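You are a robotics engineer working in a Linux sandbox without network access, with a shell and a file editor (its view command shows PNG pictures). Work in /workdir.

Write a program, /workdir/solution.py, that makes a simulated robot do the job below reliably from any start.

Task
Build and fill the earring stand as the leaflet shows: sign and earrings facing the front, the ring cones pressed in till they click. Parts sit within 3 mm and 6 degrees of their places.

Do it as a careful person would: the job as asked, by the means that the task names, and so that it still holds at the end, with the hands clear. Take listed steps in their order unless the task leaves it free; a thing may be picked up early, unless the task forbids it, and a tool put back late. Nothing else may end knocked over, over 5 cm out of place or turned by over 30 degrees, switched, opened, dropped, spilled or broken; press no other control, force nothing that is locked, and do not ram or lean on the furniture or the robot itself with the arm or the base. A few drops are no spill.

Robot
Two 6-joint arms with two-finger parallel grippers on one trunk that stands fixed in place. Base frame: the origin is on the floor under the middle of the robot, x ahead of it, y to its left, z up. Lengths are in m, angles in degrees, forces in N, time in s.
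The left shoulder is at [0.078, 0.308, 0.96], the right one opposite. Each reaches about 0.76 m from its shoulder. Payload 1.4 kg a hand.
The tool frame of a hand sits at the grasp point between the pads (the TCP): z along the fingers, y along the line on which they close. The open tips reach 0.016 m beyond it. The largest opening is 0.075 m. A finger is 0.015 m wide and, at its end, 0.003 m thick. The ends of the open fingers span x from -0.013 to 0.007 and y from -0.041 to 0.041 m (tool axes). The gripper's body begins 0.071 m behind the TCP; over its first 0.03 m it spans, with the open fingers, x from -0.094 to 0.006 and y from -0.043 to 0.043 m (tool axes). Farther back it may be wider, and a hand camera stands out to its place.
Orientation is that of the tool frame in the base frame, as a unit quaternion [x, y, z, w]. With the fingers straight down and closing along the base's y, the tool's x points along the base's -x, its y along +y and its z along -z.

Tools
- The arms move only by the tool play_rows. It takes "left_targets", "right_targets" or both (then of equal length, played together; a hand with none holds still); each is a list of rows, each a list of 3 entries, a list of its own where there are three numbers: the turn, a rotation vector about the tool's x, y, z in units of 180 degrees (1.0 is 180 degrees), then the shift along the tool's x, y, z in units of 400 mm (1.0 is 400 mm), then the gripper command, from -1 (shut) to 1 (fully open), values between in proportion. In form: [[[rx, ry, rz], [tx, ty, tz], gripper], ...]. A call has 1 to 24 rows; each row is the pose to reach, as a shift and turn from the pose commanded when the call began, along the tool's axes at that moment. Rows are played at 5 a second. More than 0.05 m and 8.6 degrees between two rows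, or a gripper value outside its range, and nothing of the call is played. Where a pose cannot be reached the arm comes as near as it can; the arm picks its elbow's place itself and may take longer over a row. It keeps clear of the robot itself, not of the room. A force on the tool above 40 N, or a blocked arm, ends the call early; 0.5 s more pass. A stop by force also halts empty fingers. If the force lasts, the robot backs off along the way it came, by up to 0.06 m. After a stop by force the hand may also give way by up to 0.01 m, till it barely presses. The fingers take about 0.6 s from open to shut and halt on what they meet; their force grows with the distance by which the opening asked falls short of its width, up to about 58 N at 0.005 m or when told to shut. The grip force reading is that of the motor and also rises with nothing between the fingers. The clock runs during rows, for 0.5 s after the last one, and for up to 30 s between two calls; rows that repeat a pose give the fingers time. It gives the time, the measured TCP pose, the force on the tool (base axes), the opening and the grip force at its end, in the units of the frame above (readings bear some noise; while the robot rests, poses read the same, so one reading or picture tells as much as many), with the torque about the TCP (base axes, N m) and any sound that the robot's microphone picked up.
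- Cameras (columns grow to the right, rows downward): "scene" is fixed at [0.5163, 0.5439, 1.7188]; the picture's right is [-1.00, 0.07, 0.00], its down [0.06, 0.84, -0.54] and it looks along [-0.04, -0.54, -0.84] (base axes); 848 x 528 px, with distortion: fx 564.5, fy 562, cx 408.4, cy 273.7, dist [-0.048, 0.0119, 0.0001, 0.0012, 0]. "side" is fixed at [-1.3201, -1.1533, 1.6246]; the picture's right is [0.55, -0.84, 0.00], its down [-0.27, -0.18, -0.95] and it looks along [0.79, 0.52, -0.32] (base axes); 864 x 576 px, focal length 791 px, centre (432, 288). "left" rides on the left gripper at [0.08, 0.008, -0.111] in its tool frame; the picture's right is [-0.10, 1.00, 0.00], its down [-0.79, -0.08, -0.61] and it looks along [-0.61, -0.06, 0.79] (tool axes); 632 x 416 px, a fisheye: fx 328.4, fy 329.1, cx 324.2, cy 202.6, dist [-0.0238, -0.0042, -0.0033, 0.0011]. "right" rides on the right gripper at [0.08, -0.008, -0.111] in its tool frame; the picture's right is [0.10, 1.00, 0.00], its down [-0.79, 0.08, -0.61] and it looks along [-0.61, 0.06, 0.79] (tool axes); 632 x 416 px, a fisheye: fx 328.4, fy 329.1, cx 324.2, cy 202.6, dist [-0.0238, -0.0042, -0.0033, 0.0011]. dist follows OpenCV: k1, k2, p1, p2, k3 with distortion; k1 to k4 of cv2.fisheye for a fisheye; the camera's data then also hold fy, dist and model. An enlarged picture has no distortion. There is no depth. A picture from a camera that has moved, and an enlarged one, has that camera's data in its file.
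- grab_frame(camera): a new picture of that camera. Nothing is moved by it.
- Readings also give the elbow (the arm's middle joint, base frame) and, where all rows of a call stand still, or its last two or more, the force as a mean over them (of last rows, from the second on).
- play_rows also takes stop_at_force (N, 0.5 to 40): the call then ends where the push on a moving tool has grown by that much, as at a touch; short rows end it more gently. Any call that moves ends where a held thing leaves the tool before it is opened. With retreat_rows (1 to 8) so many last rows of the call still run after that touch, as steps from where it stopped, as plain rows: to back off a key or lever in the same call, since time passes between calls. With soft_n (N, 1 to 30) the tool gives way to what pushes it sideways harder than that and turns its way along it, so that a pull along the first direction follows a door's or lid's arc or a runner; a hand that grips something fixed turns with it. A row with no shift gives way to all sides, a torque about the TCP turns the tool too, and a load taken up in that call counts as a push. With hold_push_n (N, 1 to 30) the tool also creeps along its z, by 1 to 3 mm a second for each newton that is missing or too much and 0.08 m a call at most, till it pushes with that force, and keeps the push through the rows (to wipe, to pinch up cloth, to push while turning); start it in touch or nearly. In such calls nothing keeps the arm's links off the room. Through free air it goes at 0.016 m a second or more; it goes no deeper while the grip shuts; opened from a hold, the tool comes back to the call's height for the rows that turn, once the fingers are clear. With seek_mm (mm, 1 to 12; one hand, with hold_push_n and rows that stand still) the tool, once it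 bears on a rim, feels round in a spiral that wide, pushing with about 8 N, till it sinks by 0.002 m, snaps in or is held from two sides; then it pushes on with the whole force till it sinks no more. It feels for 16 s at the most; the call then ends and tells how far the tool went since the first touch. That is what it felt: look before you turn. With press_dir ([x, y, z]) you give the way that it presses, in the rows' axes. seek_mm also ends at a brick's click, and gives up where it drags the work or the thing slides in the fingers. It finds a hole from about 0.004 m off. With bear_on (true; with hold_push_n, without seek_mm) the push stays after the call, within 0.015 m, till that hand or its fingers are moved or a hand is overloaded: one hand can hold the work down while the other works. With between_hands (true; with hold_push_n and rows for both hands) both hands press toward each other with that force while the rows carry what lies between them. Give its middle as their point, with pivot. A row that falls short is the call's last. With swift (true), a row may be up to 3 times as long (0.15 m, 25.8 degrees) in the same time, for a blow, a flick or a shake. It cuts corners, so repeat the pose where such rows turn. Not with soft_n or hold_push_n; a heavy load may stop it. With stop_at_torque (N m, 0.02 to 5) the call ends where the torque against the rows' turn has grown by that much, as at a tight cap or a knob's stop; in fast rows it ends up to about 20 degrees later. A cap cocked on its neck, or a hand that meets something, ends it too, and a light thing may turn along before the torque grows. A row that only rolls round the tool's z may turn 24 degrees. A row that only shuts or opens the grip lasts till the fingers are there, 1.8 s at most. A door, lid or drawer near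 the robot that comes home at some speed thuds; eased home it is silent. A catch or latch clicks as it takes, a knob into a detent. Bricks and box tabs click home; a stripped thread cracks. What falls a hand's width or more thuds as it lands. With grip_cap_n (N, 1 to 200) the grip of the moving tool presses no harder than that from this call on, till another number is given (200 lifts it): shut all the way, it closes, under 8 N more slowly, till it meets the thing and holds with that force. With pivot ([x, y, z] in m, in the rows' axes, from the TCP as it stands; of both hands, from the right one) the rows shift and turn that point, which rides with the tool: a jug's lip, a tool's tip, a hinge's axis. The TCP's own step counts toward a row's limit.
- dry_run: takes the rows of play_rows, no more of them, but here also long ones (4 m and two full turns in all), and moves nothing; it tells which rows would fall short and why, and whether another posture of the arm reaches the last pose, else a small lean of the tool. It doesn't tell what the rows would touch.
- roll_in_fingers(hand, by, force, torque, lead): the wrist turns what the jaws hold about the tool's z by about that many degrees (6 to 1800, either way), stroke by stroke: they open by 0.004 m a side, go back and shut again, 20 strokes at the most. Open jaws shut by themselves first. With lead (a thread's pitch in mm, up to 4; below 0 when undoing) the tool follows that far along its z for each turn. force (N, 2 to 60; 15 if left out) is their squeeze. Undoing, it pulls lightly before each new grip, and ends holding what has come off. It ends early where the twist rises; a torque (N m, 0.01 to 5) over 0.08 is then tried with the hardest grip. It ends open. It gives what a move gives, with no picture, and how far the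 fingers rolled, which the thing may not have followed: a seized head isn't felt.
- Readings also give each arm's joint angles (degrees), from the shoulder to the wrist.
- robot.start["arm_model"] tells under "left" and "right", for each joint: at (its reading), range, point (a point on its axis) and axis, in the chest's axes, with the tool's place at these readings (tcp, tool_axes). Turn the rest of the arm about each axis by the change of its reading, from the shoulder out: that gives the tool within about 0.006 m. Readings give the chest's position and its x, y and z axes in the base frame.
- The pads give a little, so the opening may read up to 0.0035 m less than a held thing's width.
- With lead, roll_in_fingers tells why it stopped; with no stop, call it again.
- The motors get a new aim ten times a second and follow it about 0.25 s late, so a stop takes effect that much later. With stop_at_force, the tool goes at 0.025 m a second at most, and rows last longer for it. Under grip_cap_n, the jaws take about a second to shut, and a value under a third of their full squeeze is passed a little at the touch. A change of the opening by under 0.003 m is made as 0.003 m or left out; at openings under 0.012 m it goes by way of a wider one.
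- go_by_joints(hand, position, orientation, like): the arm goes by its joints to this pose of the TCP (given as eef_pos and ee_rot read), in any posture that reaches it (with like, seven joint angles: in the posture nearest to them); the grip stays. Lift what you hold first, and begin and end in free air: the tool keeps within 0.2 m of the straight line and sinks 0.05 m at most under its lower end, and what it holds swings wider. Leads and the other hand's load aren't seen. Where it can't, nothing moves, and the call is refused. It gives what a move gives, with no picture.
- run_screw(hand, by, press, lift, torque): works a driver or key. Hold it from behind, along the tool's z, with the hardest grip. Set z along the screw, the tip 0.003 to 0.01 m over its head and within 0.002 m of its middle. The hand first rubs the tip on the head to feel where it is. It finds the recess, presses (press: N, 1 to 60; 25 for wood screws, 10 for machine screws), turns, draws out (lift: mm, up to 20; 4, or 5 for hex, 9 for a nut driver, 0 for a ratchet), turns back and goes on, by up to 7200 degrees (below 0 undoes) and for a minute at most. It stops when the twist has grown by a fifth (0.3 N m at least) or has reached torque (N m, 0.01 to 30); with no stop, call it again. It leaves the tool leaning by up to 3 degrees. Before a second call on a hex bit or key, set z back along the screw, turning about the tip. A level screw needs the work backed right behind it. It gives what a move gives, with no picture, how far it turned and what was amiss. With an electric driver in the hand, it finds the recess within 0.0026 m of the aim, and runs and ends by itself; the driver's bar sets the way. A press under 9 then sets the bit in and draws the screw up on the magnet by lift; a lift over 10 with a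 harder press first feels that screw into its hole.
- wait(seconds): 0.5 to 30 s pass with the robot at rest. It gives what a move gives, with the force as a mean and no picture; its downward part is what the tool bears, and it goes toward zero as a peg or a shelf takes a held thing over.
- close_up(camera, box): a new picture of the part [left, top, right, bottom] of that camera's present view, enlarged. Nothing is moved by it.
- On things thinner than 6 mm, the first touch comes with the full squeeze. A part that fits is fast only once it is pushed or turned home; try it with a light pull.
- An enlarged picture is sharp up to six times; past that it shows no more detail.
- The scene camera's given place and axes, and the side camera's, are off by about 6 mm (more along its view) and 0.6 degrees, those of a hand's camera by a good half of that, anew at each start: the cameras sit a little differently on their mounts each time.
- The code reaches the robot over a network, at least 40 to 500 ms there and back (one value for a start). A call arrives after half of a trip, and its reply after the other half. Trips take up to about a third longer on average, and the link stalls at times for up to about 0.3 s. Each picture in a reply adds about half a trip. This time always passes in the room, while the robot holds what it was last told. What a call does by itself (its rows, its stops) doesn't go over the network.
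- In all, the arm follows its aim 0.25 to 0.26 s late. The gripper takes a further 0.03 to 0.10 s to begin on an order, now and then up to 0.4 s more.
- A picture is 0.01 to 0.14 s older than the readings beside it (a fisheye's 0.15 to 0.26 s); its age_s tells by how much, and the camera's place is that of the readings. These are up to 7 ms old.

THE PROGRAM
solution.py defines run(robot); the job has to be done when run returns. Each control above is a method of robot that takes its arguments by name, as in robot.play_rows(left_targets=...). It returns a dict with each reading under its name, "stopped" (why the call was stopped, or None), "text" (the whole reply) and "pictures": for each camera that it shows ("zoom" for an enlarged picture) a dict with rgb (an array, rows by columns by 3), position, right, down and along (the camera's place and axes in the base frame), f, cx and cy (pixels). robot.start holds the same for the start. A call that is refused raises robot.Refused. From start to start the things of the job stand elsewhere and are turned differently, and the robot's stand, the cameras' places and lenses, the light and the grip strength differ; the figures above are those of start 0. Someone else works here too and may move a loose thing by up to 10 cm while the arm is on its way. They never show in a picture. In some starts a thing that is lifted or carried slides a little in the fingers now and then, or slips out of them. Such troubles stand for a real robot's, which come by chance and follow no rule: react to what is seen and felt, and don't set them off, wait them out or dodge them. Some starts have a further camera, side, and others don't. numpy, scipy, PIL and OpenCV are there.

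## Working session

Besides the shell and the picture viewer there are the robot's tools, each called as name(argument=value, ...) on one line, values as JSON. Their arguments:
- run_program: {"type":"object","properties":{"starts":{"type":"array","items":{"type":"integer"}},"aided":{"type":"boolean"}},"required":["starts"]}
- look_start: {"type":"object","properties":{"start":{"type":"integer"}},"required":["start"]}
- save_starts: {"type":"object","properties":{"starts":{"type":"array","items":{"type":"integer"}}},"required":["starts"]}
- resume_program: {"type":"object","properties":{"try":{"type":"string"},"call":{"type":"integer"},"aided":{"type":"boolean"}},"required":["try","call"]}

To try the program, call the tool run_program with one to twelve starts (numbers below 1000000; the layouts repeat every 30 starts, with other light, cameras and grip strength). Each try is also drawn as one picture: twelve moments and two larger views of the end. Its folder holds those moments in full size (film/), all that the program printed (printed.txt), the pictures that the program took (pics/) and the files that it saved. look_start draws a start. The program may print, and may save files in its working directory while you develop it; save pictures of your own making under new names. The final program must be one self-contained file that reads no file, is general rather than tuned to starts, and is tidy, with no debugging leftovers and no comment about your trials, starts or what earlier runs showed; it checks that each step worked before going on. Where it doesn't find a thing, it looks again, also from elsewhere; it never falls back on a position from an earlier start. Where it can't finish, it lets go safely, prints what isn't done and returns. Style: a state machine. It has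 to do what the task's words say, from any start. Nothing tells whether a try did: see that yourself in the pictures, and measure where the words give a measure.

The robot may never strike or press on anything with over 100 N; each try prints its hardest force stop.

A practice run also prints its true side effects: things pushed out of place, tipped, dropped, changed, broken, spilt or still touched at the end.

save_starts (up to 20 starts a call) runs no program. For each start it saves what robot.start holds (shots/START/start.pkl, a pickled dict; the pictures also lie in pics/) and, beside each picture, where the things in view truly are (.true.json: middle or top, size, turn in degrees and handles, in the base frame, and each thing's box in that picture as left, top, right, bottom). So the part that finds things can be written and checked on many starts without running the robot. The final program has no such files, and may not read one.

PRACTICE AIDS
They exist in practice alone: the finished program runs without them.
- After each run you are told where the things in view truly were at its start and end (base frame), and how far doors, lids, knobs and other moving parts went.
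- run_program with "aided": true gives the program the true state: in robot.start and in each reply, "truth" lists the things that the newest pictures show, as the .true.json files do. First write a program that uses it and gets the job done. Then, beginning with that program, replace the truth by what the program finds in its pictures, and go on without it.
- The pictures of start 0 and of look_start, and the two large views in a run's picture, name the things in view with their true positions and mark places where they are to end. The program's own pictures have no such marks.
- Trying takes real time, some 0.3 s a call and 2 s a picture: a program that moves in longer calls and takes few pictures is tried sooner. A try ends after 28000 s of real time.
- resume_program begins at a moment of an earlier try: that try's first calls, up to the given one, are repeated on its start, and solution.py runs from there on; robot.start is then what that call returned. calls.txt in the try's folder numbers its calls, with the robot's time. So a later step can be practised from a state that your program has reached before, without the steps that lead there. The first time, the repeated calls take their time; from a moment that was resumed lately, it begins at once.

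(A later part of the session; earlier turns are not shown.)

```bash
cd /workdir; cat dev/core; wc -l src/*.py dev/*.py; cat src/a_base.py src/b_shapes.py
```

```text
src/a_base.py src/b_shapes.py src/c_vision.py src/c_finder.py src/d_arm.py src/e_bench.py src/f_job.py
   142 src/a_base.py
   232 src/b_shapes.py
   146 src/b_shapes_dev.py
    83 src/c_finder.py
   259 src/c_vision.py
   180 src/d_arm.py
    20 src/d_screen.py
    64 src/dev.py
    19 src/devview.py
   332 src/e_bench.py
    30 src/exp_arm.py
   401 src/f_job.py
    13 dev/an6.py
    40 dev/ba.py
    49 dev/cal.py
     9 dev/calls.py
    23 dev/e1.py
    21 dev/e10.py
     3 dev/e11.py
    18 dev/e12.py
    27 dev/e2.py
    26 dev/e3.py
    22 dev/e4.py
    29 dev/e5.py
    24 dev/e6.py
    18 dev/e7.py
    28 dev/e8.py
    21 dev/e9.py
     5 dev/ed.py
    22 dev/events.py
    35 dev/feas.py
    33 dev/fing.py
    35 dev/kin.py
    22 dev/lay.py
    15 dev/lib.py
     9 dev/show.py
    13 dev/stiff.py
    10 dev/t_flat.py
    12 dev/t_hand.py
    16 dev/t_kit.py
    22 dev/t_rail.py
     8 dev/t_reach.py
  2536 total
import math
from collections import namedtuple
from dataclasses import dataclass
from functools import cached_property, lru_cache

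import cv2
import numpy as np
from scipy.spatial import ConvexHull
from scipy.spatial.transform import Rotation

MM = 0.001
DEG = math.pi / 180
EX, EY, EZ = np.eye(3)


def rot(vector):
    return cv2.Rodrigues(np.asarray(vector, float))[0]


def rotvec(matrix):
    sine = np.array([matrix[2, 1] - matrix[1, 2], matrix[0, 2] - matrix[2, 0], matrix[1, 0] - matrix[0, 1]]) / 2
    angle = math.atan2(np.linalg.norm(sine), (np.trace(matrix[:3, :3]) - 1) / 2)
    return sine / np.sinc(angle / math.pi) if angle < 3 else Rotation.from_matrix(matrix[:3, :3]).as_rotvec()


def pose(position=(0, 0, 0), rotation=None):
    result = np.eye(4)
    result[:3, 3] = position
    if rotation is not None:
        result[:3, :3] = rotation
    return result


def inv(frame):
    return pose(-frame[:3, :3].T @ frame[:3, 3], frame[:3, :3].T)


def apply(frame, points):
    return np.asarray(points, float) @ frame[:3, :3].T + frame[:3, 3]


def shifted(frame, shift):
    return pose(frame[:3, 3] + shift, frame[:3, :3])


def blend(a, b, share):
    turn = rotvec(b[:3, :3] @ a[:3, :3].T)
    return pose(a[:3, 3] + share * (b[:3, 3] - a[:3, 3]), rot(share * turn) @ a[:3, :3])


def difference(a, b):
    """The shift and the turn that take pose b to pose a."""
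    return np.r_[a[:3, 3] - b[:3, 3], rotvec(a[:3, :3] @ b[:3, :3].T)]


def gap(a, b):
    """Distance and angle between two poses."""
    return np.linalg.norm(difference(a, b).reshape(2, 3), axis=1)


def hand_turn(yaw=0.0, lean=0.0, tip=0.0):
    """Fingers down, turned about the vertical, leaned about the closing line and tipped sideways (degrees)."""
    return rot(EZ * yaw * DEG) @ rot(EX * tip * DEG) @ rot(-EY * lean * DEG) @ np.diag([-1.0, 1.0, -1.0])


def raised(frame, height):
    return shifted(frame, height * MM * EZ)


def at(x=0.0, y=0.0, z=0.0, rotation=None):
    """A pose from millimetres."""
    return pose(np.array([x, y, z]) * MM, rotation)


def turned(degrees, axis=EZ):
    return rot(axis * degrees * DEG)


class Trouble(Exception):
    """A step did not work out."""


class Moved(Trouble):
    """A part has been found in another pose than the plan counted on."""


class Chain:
    """Kinematics of one arm, from the robot's own arm model."""

    JOINTS = [0, 1, 3, 4, 5, 6]
    BENT_ELBOW = 28 * DEG

    def __init__(self, model, chest):
        self.zero = np.array(model["at"])[self.JOINTS] * DEG
        self.limits = np.array(model["range"])[self.JOINTS].T * DEG
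        self.limits[0, 2] = self.BENT_ELBOW
        self.points = apply(chest, np.array(model["point"])[self.JOINTS])
        axes = np.array(model["axis"])[self.JOINTS] @ chest[:3, :3].T
        self.axes = axes / np.linalg.norm(axes, axis=1, keepdims=True)
        tool = Rotation.from_matrix(np.array(model["tool_axes"]).T).as_matrix()
        self.tool = chest @ pose(model["tcp"], tool)

    def jacobian(self, angles):
        """The tool's pose, and how each joint shifts and turns it."""
        rotation, origin = np.eye(3), np.zeros(3)
        points, axes = np.empty((6, 3)), np.empty((6, 3))
        for i in range(6):
            points[i], axes[i] = rotation @ self.points[i] + origin, rotation @ self.axes[i]
            rotation = rotation @ rot(self.axes[i] * (angles[i] - self.zero[i]))
            origin = points[i] - rotation @ self.points[i]
        tool = pose(origin, rotation) @ self.tool
        return tool, np.vstack([np.cross(axes, tool[:3, 3] - points).T, axes.T])

    def forward(self, angles):
        return self.jacobian(angles)[0]

    def solve(self, target, seed):
        """Joint angles that bring the tool to a pose or near it; of the joints' ranges only the elbow's is kept."""
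        angles = np.array(seed, float)
        for _ in range(25):
            tool, jacobian = self.jacobian(angles)
            error = difference(target, tool)
            if np.abs(error).max() < 1e-5:
                break
            step = np.linalg.solve(jacobian.T @ jacobian + 2e-5 * np.eye(6), jacobian.T @ error)
            if angles[2] <= self.BENT_ELBOW and step[2] < 0:
                jacobian[:, 2] = 0
                step = np.linalg.solve(jacobian.T @ jacobian + 2e-5 * np.eye(6), jacobian.T @ error)
            angles += step * min(1.0, 0.4 / (np.abs(step).max() + 1e-9))
            angles[2] = max(angles[2], self.BENT_ELBOW)
        return (angles + math.pi) % (2 * math.pi) - math.pi

    def posture(self, target):
        """The joint angles for a pose, with the elbow up."""
        bearing = math.atan2(*(target[:3, 3] - self.points[0])[1::-1])
        seed = np.array([bearing, 15 * DEG, 110 * DEG, 35 * DEG, 90 * DEG, 0])
        seed[5] = rotvec(inv(self.forward(seed)) @ target)[2]
        return self.solve(target, seed)

    def margin(self, angles):
        """How far the nearest joint is from its end; an elbow that is nearly straight counts as nearer."""
        return np.minimum((angles - self.limits[0]) / [1, 1, 4.5, 1, 1, 1], self.limits[1] - angles).min()


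# ---------------------------------------------------------------- the kit's shapes (mm)


class Shape:
    """Straight edges to look for, and boxes that hide what lies behind them. Built in mm."""

    hides_itself = True

    def __init__(self):
        self.edges, self.dark, self.boxes = np.zeros((0, 2, 3)), np.zeros((0, 3)), []

    def outline(self, eye):
        return self.edges, self.dark

    def lines(self, starts, ends, dark=0.0):
        self.edges = np.concatenate([self.edges, np.stack([starts, ends], 1) * MM])
        self.dark = np.concatenate([self.dark, np.broadcast_to(dark, (len(starts), 3))])
        return self

    def solid(self, low, high):
        self.boxes.append(((np.array(low) + 0.04) * MM, (np.array(high) - 0.04) * MM))
        return self

    def chain(self, corners):
        corners = np.array(corners, float)
        return self.lines(corners[:-1], corners[1:])

    def prism(self, corners, depth):
        corners = np.array(corners, float)
        following = np.roll(corners, -1, 0)
        return self.lines(corners, following).lines(corners + depth, following + depth).lines(corners, corners + depth)

    def block(self, x0, x1, y0, y1, z0, z1):
        self.prism([(x0, y0, z0), (x1, y0, z0), (x1, y1, z0), (x0, y1, z0)], (z1 - z0) * EZ)
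        return self.solid((x0, y0, z0), (x1, y1, z1))

    def opening(self, corners):
        """The rim of a dark slot or hole."""
        corners = np.array(corners, float)
        following = np.roll(corners, -1, 0)
        return self.lines(corners, following, corners.mean(0) - (corners + following) / 2)

    def slot(self, x, y, z, half_x, half_y):
        return self.opening([(x + i * half_x, y + j * half_y, z) for i, j in ((-1, -1), (1, -1), (1, 1), (-1, 1))])

    def board(self, along, half, tops, bottoms):
        """A board cut in steps. tops and bottoms alternate places along it with the heights between them."""
        across = np.abs(np.cross(along, EZ)) * half
        sides = [[(side[i + j], side[i + 1]) for i in range(0, len(side) - 1, 2) for j in (0, 2)]
                 for side in (tops, bottoms)]
        self.prism([s * along + z * EZ - across for s, z in sides[0] + sides[1][::-1]], 2 * across)
        cuts = sorted(set(tops[::2] + bottoms[::2]))
        for start, end in zip(cuts, cuts[1:]):
            top, bottom = (side[2 * np.searchsorted(side[::2], (start + end) / 2) - 1] for side in (tops, bottoms))
            self.solid(start * along - across + bottom * EZ, end * along + across + top * EZ)
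        return self

    @cached_property
    def bounds(self):
        boxes = np.array(self.boxes)
        return boxes[:, 0].min(0), boxes[:, 1].max(0)

    @cached_property
    def points(self):
        return np.concatenate([box_points(low, high, 7 * MM) for low, high in self.boxes])

    def distance(self, points, limit):
        """How near the points come to the shape, up to a limit; below zero inside it."""
        low, high = self.bounds
        points = points[((points > low - limit) & (points < high + limit)).all(1)]
        if not len(points):
            return limit
        boxes = np.array(self.boxes)
        outside = np.maximum(boxes[:, 0] - points[:, None], points[:, None] - boxes[:, 1])
        return min(limit, (np.linalg.norm(np.maximum(outside, 0), axis=2) + np.minimum(outside.max(2), 0)).min())


def box_points(low, high, pitch):
    """Points all over a box's surface."""
    axes = [np.linspace(a, b, max(2, math.ceil((b - a) / pitch) + 1)) for a, b in zip(low, high)]
    grid = np.stack(np.meshgrid(*axes), -1).reshape(-1, 3)
    return grid[(np.isclose(grid, low) | np.isclose(grid, high)).any(1)]


def circle(x, y, z, radius, count=16):
    angles = np.arange(count) * 2 * math.pi / count
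    radius = radius * (1 + (math.pi / count) ** 2 / 3)
    return np.column_stack([x + radius * np.cos(angles), y + radius * np.sin(angles), np.full(count, z)])


class Turned(Shape):
    """A turned part, given by (height, radius) pairs; its outline depends on the eye's place."""

    hides_itself = False

    def __init__(self, profile):
        super().__init__()
        self.profile = np.array(profile, float)
        heights = np.linspace(0, self.profile[-1, 0], 6)
        for low, high in zip(heights, heights[1:]):
            radius = 0.9 * np.interp(low, *self.profile.T)
            self.solid((-radius, -radius, low), (radius, radius, high))

    def outline(self, eye):
        eye = eye / MM
        bearing, distance = math.atan2(eye[1], eye[0]), math.hypot(eye[0], eye[1])
        edges = []
        for (z0, r0), (z1, r1) in zip(self.profile, self.profile[1:]):
            cosine = (r0 + (r1 - r0) * (eye[2] - z0) / (z1 - z0)) / distance
            width = math.acos(np.clip(cosine, -1, 1))
            if abs(cosine) < 1:
                for angle in (bearing - width, bearing + width):
                    edges.append([(r * math.cos(angle), r * math.sin(angle), z) for z, r in ((z0, r0), (z1, r1))])
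        z, radius = self.profile[0]
        arc = [(radius * math.cos(a), radius * math.sin(a), z) for a in bearing + np.linspace(-1.4, 1.4, 11)]
        edges += zip(arc, arc[1:])
        return np.array(edges) * MM, np.zeros((len(edges), 3))


CHEEK_X, CHEEK_Y, TAB_DEPTH = -49, 98, 14
STEPS = [(17, 22), (55, 50), (93, 78)]
STEP_NOTCH, RAIL_NOTCH, RAIL_HEIGHT, RAIL_HALF = 6, 5, 22, 112.8
FORK, FORK_DEPTH, SIGN_NOTCH = (126, 165), 18, 12
CARD_PITCH, CARD_DEPTH = 62, 11
HOLE_X, HOLE_Y, PEG = -72, 85, 11
BASE_HEIGHT, HOLDER_HEIGHT, TRAY_HEIGHT = 19, 15, 12
STRIPS_X, STRIPS_Y = (-52.2, 2.8, 57.8), (-339, -267, -195)


def notched(half, width, depth):
    """The lower side of a board that is notched where it crosses the two cheeks."""
    return [-half, 0, -CHEEK_Y - width, depth, -CHEEK_Y + width, 0, CHEEK_Y - width, depth, CHEEK_Y + width, 0, half]


def base_shape():
    shape = Shape().block(-95, 95, -125, 125, -BASE_HEIGHT, 0)
    for side in (-1, 1):
        shape.slot(15, side * CHEEK_Y, 0, 40.3, 3.3).opening(circle(HOLE_X, side * HOLE_Y, 0, 5.4))
    return shape


def cheek_shape():
    tops = [0]
    for (middle, height), end in zip(STEPS, (36, 74, 108)):
        tops += [height, middle - 8.5, height - STEP_NOTCH, middle + 8.5, height, end]
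    tops += [FORK[1], FORK[0] - 3, FORK[1] - FORK_DEPTH, FORK[0] + 3, FORK[1], 140]
    return Shape().board(EX, 2.9, tops, [0, 0, 24, -TAB_DEPTH, 104, 0, 140])


def rail_shape():
    shape = Shape().board(EY, 7.95, [-RAIL_HALF, RAIL_HEIGHT, RAIL_HALF], notched(RAIL_HALF, 3.7, RAIL_NOTCH))
    for place in (-1, 0, 1):
        shape.slot(0, place * CARD_PITCH, RAIL_HEIGHT, 1.3, 22.6)
    return shape


def card_shape():
    shape = Shape().solid((-1, -22, 0), (1, 22, 56)).chain([(-1, -19, 56), (-1, 19, 56)])
    return shape.chain([(-1, y, z) for y, z in ((-22, 53), (-22, 3), (-20, 0), (20, 0), (22, 3), (22, 53))])


def tray_shape():
    """The tray with what is fixed to it: strips for the cards and the sign, a holder for cheeks and cones."""
    shape = Shape().solid((-207, -400, -TRAY_HEIGHT), (122, 400, -2))
    for inset in (0, 5):
        x0, x1, y = -207 + inset, 122 - inset, 400 - inset
        shape.chain([(x0, -y, -1.7), (x1, -y, -1.7), (x1, y, -1.7), (x0, y, -1.7), (x0, -y, -1.7)])
    for x in STRIPS_X:
        shape.block(x - 8.1, x + 8.1, -369, -165, 0, HOLDER_HEIGHT)
        for y in STRIPS_Y:
            shape.slot(x, y, HOLDER_HEIGHT, 1.4, 23.1)
    return shape.block(-62.2, 73, 170, 325, 0, HOLDER_HEIGHT).block(-92, 88, 345, 365.3, 0, 13)


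BASE, CHEEK, RAIL, CARD, TRAY = base_shape(), cheek_shape(), rail_shape(), card_shape(), tray_shape()
SIGN = Shape().board(EY, 2.4, [-115, 41.8, 115], notched(115, 3.5, SIGN_NOTCH))
CONE = Turned([(0, 13), (15, 13), (50, 3.1)])
TABLE = Shape().solid((-235, -900, -200), (600, 900, -TRAY_HEIGHT)).solid((170, -400, 0), (400, 400, 250))
TRUNK = Shape().solid((-90, -435, 760), (172, 435, 850)).solid((-45, -45, 850), (45, 45, 1700))
TRUNK.solid((20, 250, 850), (135, 365, 1250)).solid((20, -365, 850), (135, -250, 1250))


# ---------------------------------------------------------------- the hand's shape (mm, tool axes)

FINGER_BACK = np.array([(16, -4.5), (-17, -34), (-39, -61), (-47, -95), (-60, -96)])
FINGER_THICKNESS = np.array([(16, 1.6), (10, 3.1), (-13, 7.1), (-50, 23), (-60, 24)])
FINGER_FRONT = 6.5
PALM = [((-97, -44, -86), (7, 44, -58)), ((-74, -29, -185), (-16, 29, -86)), ((66, -24, -134), (98, 24, -102)),
        ((-16, -14, -150), (80, 14, -120))]
PALM_POINTS = np.concatenate([box_points(low, high, 11) for low, high in PALM]) * MM


@lru_cache(maxsize=None)
def finger_points(opening):
    points = []
    for z in np.r_[np.linspace(16, -16, 9), np.linspace(-23, -58, 6)]:
        back, thickness = (np.interp(-z, -table[:, 0], table[:, 1]) for table in (FINGER_BACK, FINGER_THICKNESS))
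        for x in np.linspace(FINGER_FRONT, back, min(10, 2 + int((FINGER_FRONT - back) / 5))):
            points += [(x, opening / 2, z), (x, opening / 2 + thickness, z)]
    return np.concatenate([points, np.array(points) * [1, -1, 1]]) * MM


def finger_outlines(opening):
    """The edges of the fingers that the hand's own camera sees against the background."""
    shape = Shape()
    for side in (1, -1):
        for edge in ([(6.5, 1.8, 15), (6.5, 3.1, 10), (6.5, 7.1, -13), (6.5, 20.6, -45)],
                     [(-5.4, 0.2, 15), (-16.1, 0.15, 3), (-34, 1.3, -17), (-45, 2.5, -26)]):
            shape.chain((np.array(edge) + EY * opening / 2) * [1, side, 1])
    return shape


def hand_screen(tool_in_camera, opening):
    """A test for points (in the camera's frame) that the camera's own gripper hides."""
    fingers = finger_points(round(opening))
    pieces = [box_points((-97, -50, -86), (8, 50, -56), 200) * MM]
    for side in (1, -1):
        finger = fingers[side * fingers[:, 1] >= 0]
        pieces += [finger[finger[:, 2] > -17 * MM], finger[finger[:, 2] < -11 * MM]]
    hulls = [ConvexHull(apply(tool_in_camera, points)).equations for points in pieces]

    def screen(points):
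        result = np.zeros(len(points), bool)
        for planes in hulls:
            rate = points @ planes[:, :3].T + 1e-12
            share = (1.3 * MM - planes[:, 3]) / rate
            result |= np.where(rate < 0, share, 0).max(1) < np.where(rate > 0, share, 1).min(1)
        return result

    return screen
```

```bash
cd /workdir; cat src/c_vision.py src/c_finder.py
```

```text
# ---------------------------------------------------------------- vision


Sight = namedtuple("Sight", "views camera screen")


def no_screen(points):
    return np.zeros(len(points), bool)


class View:
    """One picture with its lens."""

    def __init__(self, picture):
        axes = np.array([picture["right"], picture["down"], picture["along"]]).T
        self.frame = pose(picture["position"], Rotation.from_matrix(axes).as_matrix())
        self.focal = np.array([picture["f"], picture.get("fy", picture["f"])])
        self.centre = np.array([picture["cx"], picture["cy"]]) - 0.5
        self.model = picture.get("model")
        self.dist = picture.get("dist")
        self.rgb = np.asarray(picture["rgb"], np.float32)
        self.size = np.array(self.rgb.shape[1::-1])
        self.tone = cv2.GaussianBlur(self.rgb, (0, 0), 0.7) + 20

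    def project(self, points):
        """Pixels of points given in the camera's frame."""
        flat = points[..., :2] / np.maximum(points[..., 2:], 1e-3)
        r2 = (flat ** 2).sum(-1, keepdims=True)
        if self.model == "fisheye":
            r = np.sqrt(r2) + 1e-9
            angle = np.arctan(r)
            flat = flat * angle * np.polyval(np.r_[self.dist[::-1], 1], angle ** 2) / r
        elif self.model == "radial":
            k1, k2, p1, p2, k3 = self.dist
            r2 = np.minimum(r2, 1.5)
            x, y = flat[..., :1], flat[..., 1:]
            skew = np.concatenate([2 * p1 * x * y + p2 * (r2 + 2 * x * x), p1 * (r2 + 2 * y * y) + 2 * p2 * x * y], -1)
            flat = flat * (1 + r2 * (k1 + r2 * (k2 + r2 * k3))) + skew
        return flat * self.focal + self.centre

    def shows(self, points, border=3):
        pixels = self.project(points)
        inside = ((pixels > border) & (pixels < self.size - 1 - border)).all(-1)
        return inside & (points[..., 2] > 0.5 * np.linalg.norm(points, axis=-1))

    def sample(self, image, pixels):
        flat = pixels.reshape(len(pixels), -1, 2).astype(np.float32)
        values = cv2.remap(image, flat, None, cv2.INTER_LINEAR, borderMode=cv2.BORDER_REPLICATE)
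        return values.reshape(pixels.shape[:-1] + image.shape[2:])


def spread(shift=(0, 0, 0), turn=(0, 0, 0), about=(0, 0, 0)):
    """How far a pose may be off, in mm and degrees: one column for each free motion."""
    matrix = np.diag(np.r_[np.array(shift) * MM, np.array(turn) * DEG])
    matrix[:3, 3:] = np.cross(about, matrix[3:, 3:].T).T
    return matrix[:, np.abs(matrix).sum(0) > 0]


def carried(motions, frame):
    """The same motions, given in the axes of a frame that rides along."""
    shifts = motions[:3] + np.cross(motions[3:].T, frame[:3, 3]).T
    return np.vstack([frame[:3, :3].T @ shifts, frame[:3, :3].T @ motions[3:]])


class Body:
    """A shape with a pose in its parent's frame (the robot's without one)."""

    def __init__(self, shape, local, parent=None):
        self.shape, self.local, self.parent = shape, local, parent

    @property
    def frame(self):
        return self.local if self.parent is None else self.parent.frame @ self.local

    def lineage(self):
        return [self] + ([] if self.parent is None else self.parent.lineage())


def nudged(frame, motion):
    return frame @ pose(motion[:3], rot(motion[3:]))


def hidden(points, eye, body):
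    """Which points the body hides from the eye."""
    to_body = inv(body.frame)
    starts = apply(to_body, points)
    rays = apply(to_body, eye) - starts
    scale = 1 / np.where(np.abs(rays) < 1e-9, 1e-9, rays)

    def cross(low, high):
        a, b = (low - starts) * scale, (high - starts) * scale
        return np.maximum(np.minimum(a, b).max(1), 0) < np.minimum(np.maximum(a, b).min(1), 1)

    result = cross(*body.shape.bounds)
    return np.any([cross(*box) for box in body.shape.boxes], 0) if result.any() else result


class Marks:
    """Points on the model edges that a view shows, each with the picture's edges found beside it."""

    CANDIDATES = 5

    def __init__(self, view, sight, bodies, pitch, blockers=()):
        self.view, self.camera = view, sight.camera
        eye, to_camera = self.camera.frame[:3, 3], inv(self.camera.frame)
        ends, owners, dark = [], [], []
        for index, body in enumerate(bodies):
            edges, sides = body.shape.outline(apply(inv(body.frame), eye))
            ends.append(apply(body.frame, edges))
            dark.append(sides @ body.frame[:3, :3].T)
            owners.append(np.full(len(edges), index))
        ends, owners, dark = np.concatenate(ends), np.concatenate(owners), np.concatenate(dark)
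        rays = ends - eye
        rays /= np.linalg.norm(rays, axis=2, keepdims=True)
        lengths = np.linalg.norm(rays[:, 0] - rays[:, 1], axis=1) * view.focal[0]
        counts = np.where(lengths > 4, np.maximum(1, lengths // pitch), 0).astype(int)
        edge = np.repeat(np.arange(len(ends)), counts)
        share = (np.arange(len(edge)) - np.repeat(np.cumsum(counts) - counts, counts) + 0.5) / counts[edge]
        points = ends[edge, 0] + share[:, None] * (ends[edge, 1] - ends[edge, 0])
        seen = apply(to_camera, points)
        keep = view.shows(seen) & ~sight.screen(seen)
        edge, share, points = edge[keep], share[keep], points[keep]
        keep = np.ones(len(edge), bool)
        for index, body in enumerate([*bodies, *blockers]):
            tested = keep & ((owners[edge] != index) | body.shape.hides_itself)
            keep[tested] = ~hidden(points[tested], eye, body)
        self.edge, self.share, self.points = edge[keep], share[keep], points[keep]
        self.owner = owners[self.edge]
        along = (ends[self.edge, 1] - ends[self.edge, 0]) @ to_camera[:3, :3].T
        seen = apply(to_camera, self.points)
        self.pixels = view.project(seen)
        slope = np.stack([view.project(seen + 1e-5 * axis) - self.pixels for axis in np.eye(3)], -1) / 1e-5
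        self.tangent = np.einsum("nij,nj->ni", slope, along)
        self.tangent /= np.linalg.norm(self.tangent, axis=1, keepdims=True) + 1e-12
        self.normal = self.tangent[:, ::-1] * [1, -1]
        self.gain = np.einsum("ni,nij->nj", self.normal, slope) @ to_camera[:3, :3]
        self.polarity = np.sign(np.einsum("ni,ni->n", self.gain, dark[self.edge]))
        crowd = np.bincount(self.edge, minlength=1)[self.edge]
        self.leeway = np.hypot(1.1, 0.3 * MM * np.linalg.norm(self.gain, axis=1))
        self.noise = np.sqrt(0.5 ** 2 + crowd * (0.12 ** 2 + (0.1 * MM) ** 2 * (self.gain ** 2).sum(1)))

    def slopes(self, node, doubt, bodies):
        """How the marks move across their edges with each free motion of one node."""
        moved = np.array([node in body.lineage() for body in bodies], float) - (node in self.camera.lineage())
        frame = node.frame
        gain = self.gain @ frame[:3, :3]
        arms = apply(inv(frame), self.points)
        return moved[self.owner, None] * (np.hstack([gain, np.cross(arms, gain)]) @ doubt)

    def search(self, reach):
        """Offsets and strengths of the sharpest colour steps within reach of each mark."""
        radius = int(reach.max()) + 4
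        steps = np.arange(-radius, radius + 1)
        grid = (self.pixels[:, None, None] + steps[None, :, None, None] * self.normal[:, None, None]
                + np.linspace(-2.4, 2.4, 5)[None, None, :, None] * self.tangent[:, None, None])
        profile = self.view.sample(self.view.tone, grid).mean(2)
        change = np.gradient(profile, axis=1)
        light = change.mean(2)
        strength = np.sqrt(light ** 2 + 1.5 * ((change - light[..., None]) ** 2).mean(2))
        strength *= np.where(light * self.polarity[:, None] > 0, 0.15, 1.0)
        left, middle, right = strength[:, 2:-4], strength[:, 3:-3], strength[:, 4:-2]
        sharp = (middle - 0.8 * np.minimum(strength[:, :-6], strength[:, 6:])) / profile[:, 3:-3].mean(2) - 0.003
        offsets = steps[3:-3] + 0.5 * (left - right) / np.minimum(left - 2 * middle + right, -1e-9)
        peak = (middle > left) & (middle >= right) & (sharp > 0) & (np.abs(steps[3:-3]) <= reach[:, None])
        value = np.where(peak, sharp / (np.abs(sharp) + 0.02), 0)
        best = np.argsort(-value * np.exp(-0.5 * (steps[3:-3] / reach[:, None]) ** 2), axis=1)[:, :self.CANDIDATES]
        return np.take_along_axis(np.where(peak, offsets, 0), best, 1), np.take_along_axis(value, best, 1)


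class Fit:
    """Moves the camera and the bodies, within the doubt about each, till the model edges lie on the pictures'."""

    def __init__(self, sight, bodies, doubts, blockers=(), rounds=3, starts=1500):
        self.sight, self.bodies, self.doubts, self.blockers = sight, bodies, doubts, blockers
        self.columns = np.cumsum([0] + [doubt.shape[1] for doubt in doubts.values()])
        self.before = [node.local for node in doubts]
        self.state = np.zeros(self.columns[-1])
        self.random = np.random.default_rng(0)
        self.support = np.zeros(len(bodies))
        self.count = np.zeros(len(bodies), int)
        for index in range(rounds):
            if not self.improve(0.3 ** index, starts if index == 0 else starts // 8, index == rounds - 1):
                break

    def improve(self, share, starts, last):
        self.marks = [Marks(view, self.sight, self.bodies, 8 if last else 14, self.blockers) for view in self.sight.views]
        self.marks = [marks for marks in self.marks if len(marks.edge)]
        if not self.marks:
            return False
        slopes = [np.hstack([marks.slopes(*pair, self.bodies) for pair in self.doubts.items()]) for marks in self.marks]
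        reach = [np.clip(3 * share * np.linalg.norm(slope, axis=1), 5, 90) for slope in slopes]
        found = [marks.search(limit) for marks, limit in zip(self.marks, reach)]
        self.offsets, self.values = (np.concatenate(part).astype(np.float32) for part in zip(*found))
        self.slope, reach = np.concatenate(slopes), np.concatenate(reach)
        self.noise = np.concatenate([marks.noise for marks in self.marks])
        step = self.best_step(share, starts, reach)
        self.place(self.state + step)
        owner = np.concatenate([marks.owner for marks in self.marks])
        self.weight, self.target = self.match(step[None], 1.2)
        self.miss = self.target[0] - self.slope @ step
        self.count = np.bincount(owner, minlength=len(self.bodies))
        near = self.match(step[None], np.concatenate([marks.leeway for marks in self.marks]))[0][0]
        self.support = np.bincount(owner, near, len(self.bodies)) / np.maximum(self.count, 1)
        return True

    def match(self, steps, width, rows=slice(None)):
        """For each trial step: every mark's best picture edge, as a weight and an offset."""
        offsets = self.offsets[rows]
        miss = (offsets - (steps @ self.slope[rows].T).astype(np.float32)[..., None]) / np.reshape(width, (-1, 1))
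        weights = self.values[rows] * np.exp(-0.5 * miss ** 2)
        best = weights.argmax(2)
        return weights.max(2), offsets[np.arange(len(offsets)), best]

    def merit(self, steps, width, rows=slice(None)):
        worth = self.noise[rows] ** -0.5
        agreement = self.match(steps, width, rows)[0] @ worth * (self.noise ** -0.5).sum() / worth.sum()
        return agreement - 0.5 * ((self.state + steps) ** 2).sum(1)

    def best_step(self, share, starts, reach):
        """Tries many poses, lets the most promising ones settle on the edges, and keeps the best."""
        rows = self.random.permutation(len(reach))[:350]
        steps = share * self.random.standard_normal((starts, len(self.state)))
        steps[0] = 0
        ranks = np.argsort(-self.merit(steps, np.maximum(reach[rows] / 12, 1.5), rows))
        steps = steps[np.r_[0, ranks[:max(4, starts // 60)]]]
        for scale in (8, 8, 12, 12, 18, 25, 35, 50, 100, 100):
            steps = self.settle(steps, np.maximum(reach / scale, 1.3))
        steps = steps[[self.merit(steps, 1.3).argmax()]]
        for _ in range(4):
            steps = self.settle(steps, 1.0)
        return steps[0]

    def settle(self, steps, width):
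        weights, targets = self.match(steps, width)
        weights = weights / (self.noise ** 2 + (np.asarray(width) - 1.0) ** 2)
        weighted = weights[:, None, :] * self.slope.T
        matrices = weighted @ self.slope + np.eye(len(self.state))
        return np.linalg.solve(matrices, weighted @ targets[..., None] - self.state[:, None])[..., 0]

    def place(self, state):
        self.state = state
        for (node, doubt), local, first in zip(self.doubts.items(), self.before, self.columns):
            node.local = nudged(local, doubt @ state[first:first + doubt.shape[1]])

    def undo(self):
        self.place(np.zeros_like(self.state))

    def agreement(self, whole=None):
        """How well the pictures bear out a body with all that it carries (0 to 1), and on how many marks."""
        chosen = [i for i, body in enumerate(self.bodies) if whole is None or whole in body.lineage()]
        count = self.count[chosen].sum()
        return (self.support[chosen] @ self.count[chosen]) / max(count, 1), count

    def evidence(self):
        """The marks that the pictures bear out, less those that they don't."""
        share, count = self.agreement()
        return (share - 0.4) * count


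class Finder:
    """Lays a picture's edges flat on level planes, to find a known outline anywhere in a region (mm) of a frame."""

    def __init__(self, sight, frame, region, known=(), cell=2.0):
        self.view, self.screen, self.frame, self.cell = sight.views[0], sight.screen, frame, cell
        self.to_camera = inv(sight.camera.frame) @ frame
        self.grid = np.stack(np.meshgrid(*(np.arange(low, high, cell) for low, high in region), indexing="ij"), -1)
        self.unexplained = np.ones(self.view.rgb.shape[:2], np.float32)
        for pixel in Marks(self.view, sight, known, 2).pixels if known else ():
            cv2.circle(self.unexplained, tuple(np.round(pixel).astype(int).tolist()), 1, 0.0, -1)
        self.fields = {}

    def field(self, height):
        """The edges in one plane, as vectors at twice their angle."""
        if height not in self.fields:
            points = apply(self.to_camera, np.dstack([self.grid, np.full(self.grid.shape[:2], height)]) * MM)
            pixels = self.view.project(points)
            tone = cv2.GaussianBlur(np.log(self.view.sample(self.view.tone, pixels)), (0, 0), 0.6)
            slope = np.gradient(tone, axis=0) + 1j * np.gradient(tone, axis=1)
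            light = slope.mean(2)
            field = light ** 2 + 3 * ((slope - light[..., None]) ** 2).mean(2)
            strength = np.sqrt(np.abs(field))
            ridge = np.maximum(strength - 0.9 * cv2.GaussianBlur(strength, (0, 0), 1.5) - 0.001, 0)
            weight = ridge / (ridge + 0.006) * self.view.shows(points) * self.view.sample(self.unexplained, pixels)
            weight[weight > 0] *= ~self.screen(points[weight > 0])
            field *= weight / (np.abs(field) + 1e-12)
            self.fields[height] = cv2.GaussianBlur(np.dstack([field.real, field.imag]).astype(np.float32), (0, 0), 0.7)
        return self.fields[height]

    def scores(self, edges):
        """For each place in the region, the length (mm) of these level edges that the picture shows there."""
        total = 0
        heights = np.round(edges[:, 0, 2])
        for height in np.unique(heights):
            cells, vectors = [], []
            for start, end in edges[heights == height, :, :2] / self.cell:
                way = complex(*(end - start))
                count = math.ceil(abs(way))
                cells.append(start + (np.arange(count)[:, None] + 0.5) / count * (end - start))
                vectors += [-way ** 2 / abs(way) / count * self.cell] * count
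            cells, vectors = np.round(np.concatenate(cells)).astype(int), np.array(vectors)
            half = np.abs(cells).max(0)
            kernel = np.zeros((*(2 * half + 1), 2), np.float32)
            np.add.at(kernel, tuple((cells + half).T), np.column_stack([vectors.real, vectors.imag]))
            padded = np.pad(self.field(height), [(half[0],) * 2, (half[1],) * 2, (0, 0)])
            total = total + cv2.matchTemplate(padded, kernel, cv2.TM_CCORR)
        return total

    def best(self, edges, yaws, count):
        """The best places for level edges (mm) at any of some turns, as (score, level frame), each well apart."""
        score, choice = np.full(self.grid.shape[:2], -np.inf), np.zeros(self.grid.shape[:2])
        for yaw in yaws:
            trial = self.scores(edges @ turned(yaw).T)
            score, choice = np.maximum(score, trial), np.where(trial > score, yaw, choice)
        found = []
        for _ in range(count):
            cell = np.unravel_index(score.argmax(), score.shape)
            found.append((score[cell], self.frame @ at(*self.grid[cell], 0, turned(choice[cell]))))
            offset = (self.grid - self.grid[cell]) @ turned(choice[cell])[:2, :2]
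            score[(np.abs(offset) < np.abs(edges[..., :2]).max((0, 1)) / 2 + 4).all(2)] = -np.inf
        return found


def laid_down(shape, rotation):
    """The pose in which a shape, so turned, lies on level ground with its middle over the origin."""
    points = shape.points @ rotation.T
    low, high = points.min(0), points.max(0)
    return pose(-np.r_[(low + high)[:2] / 2, low[2]], rotation)


def length_of(edges):
    return np.linalg.norm(edges[:, 1] - edges[:, 0], axis=1).sum()


def top_edges(shape, frame):
    """The level edges (mm) of a shape in a pose that can be seen from any side above it."""
    edges = apply(frame, shape.edges)
    edges = edges[np.abs(edges[:, 0, 2] - edges[:, 1, 2]) < 0.1 * MM]
    middles, body = edges.mean(1), Body(shape, frame)
    covered = [hidden(middles, np.array([x, y, 9.0]), body) for x, y in ((2, 2), (2, -2), (-2, 2), (-2, -2))]
    return edges[~np.any(covered, 0)] / MM
```

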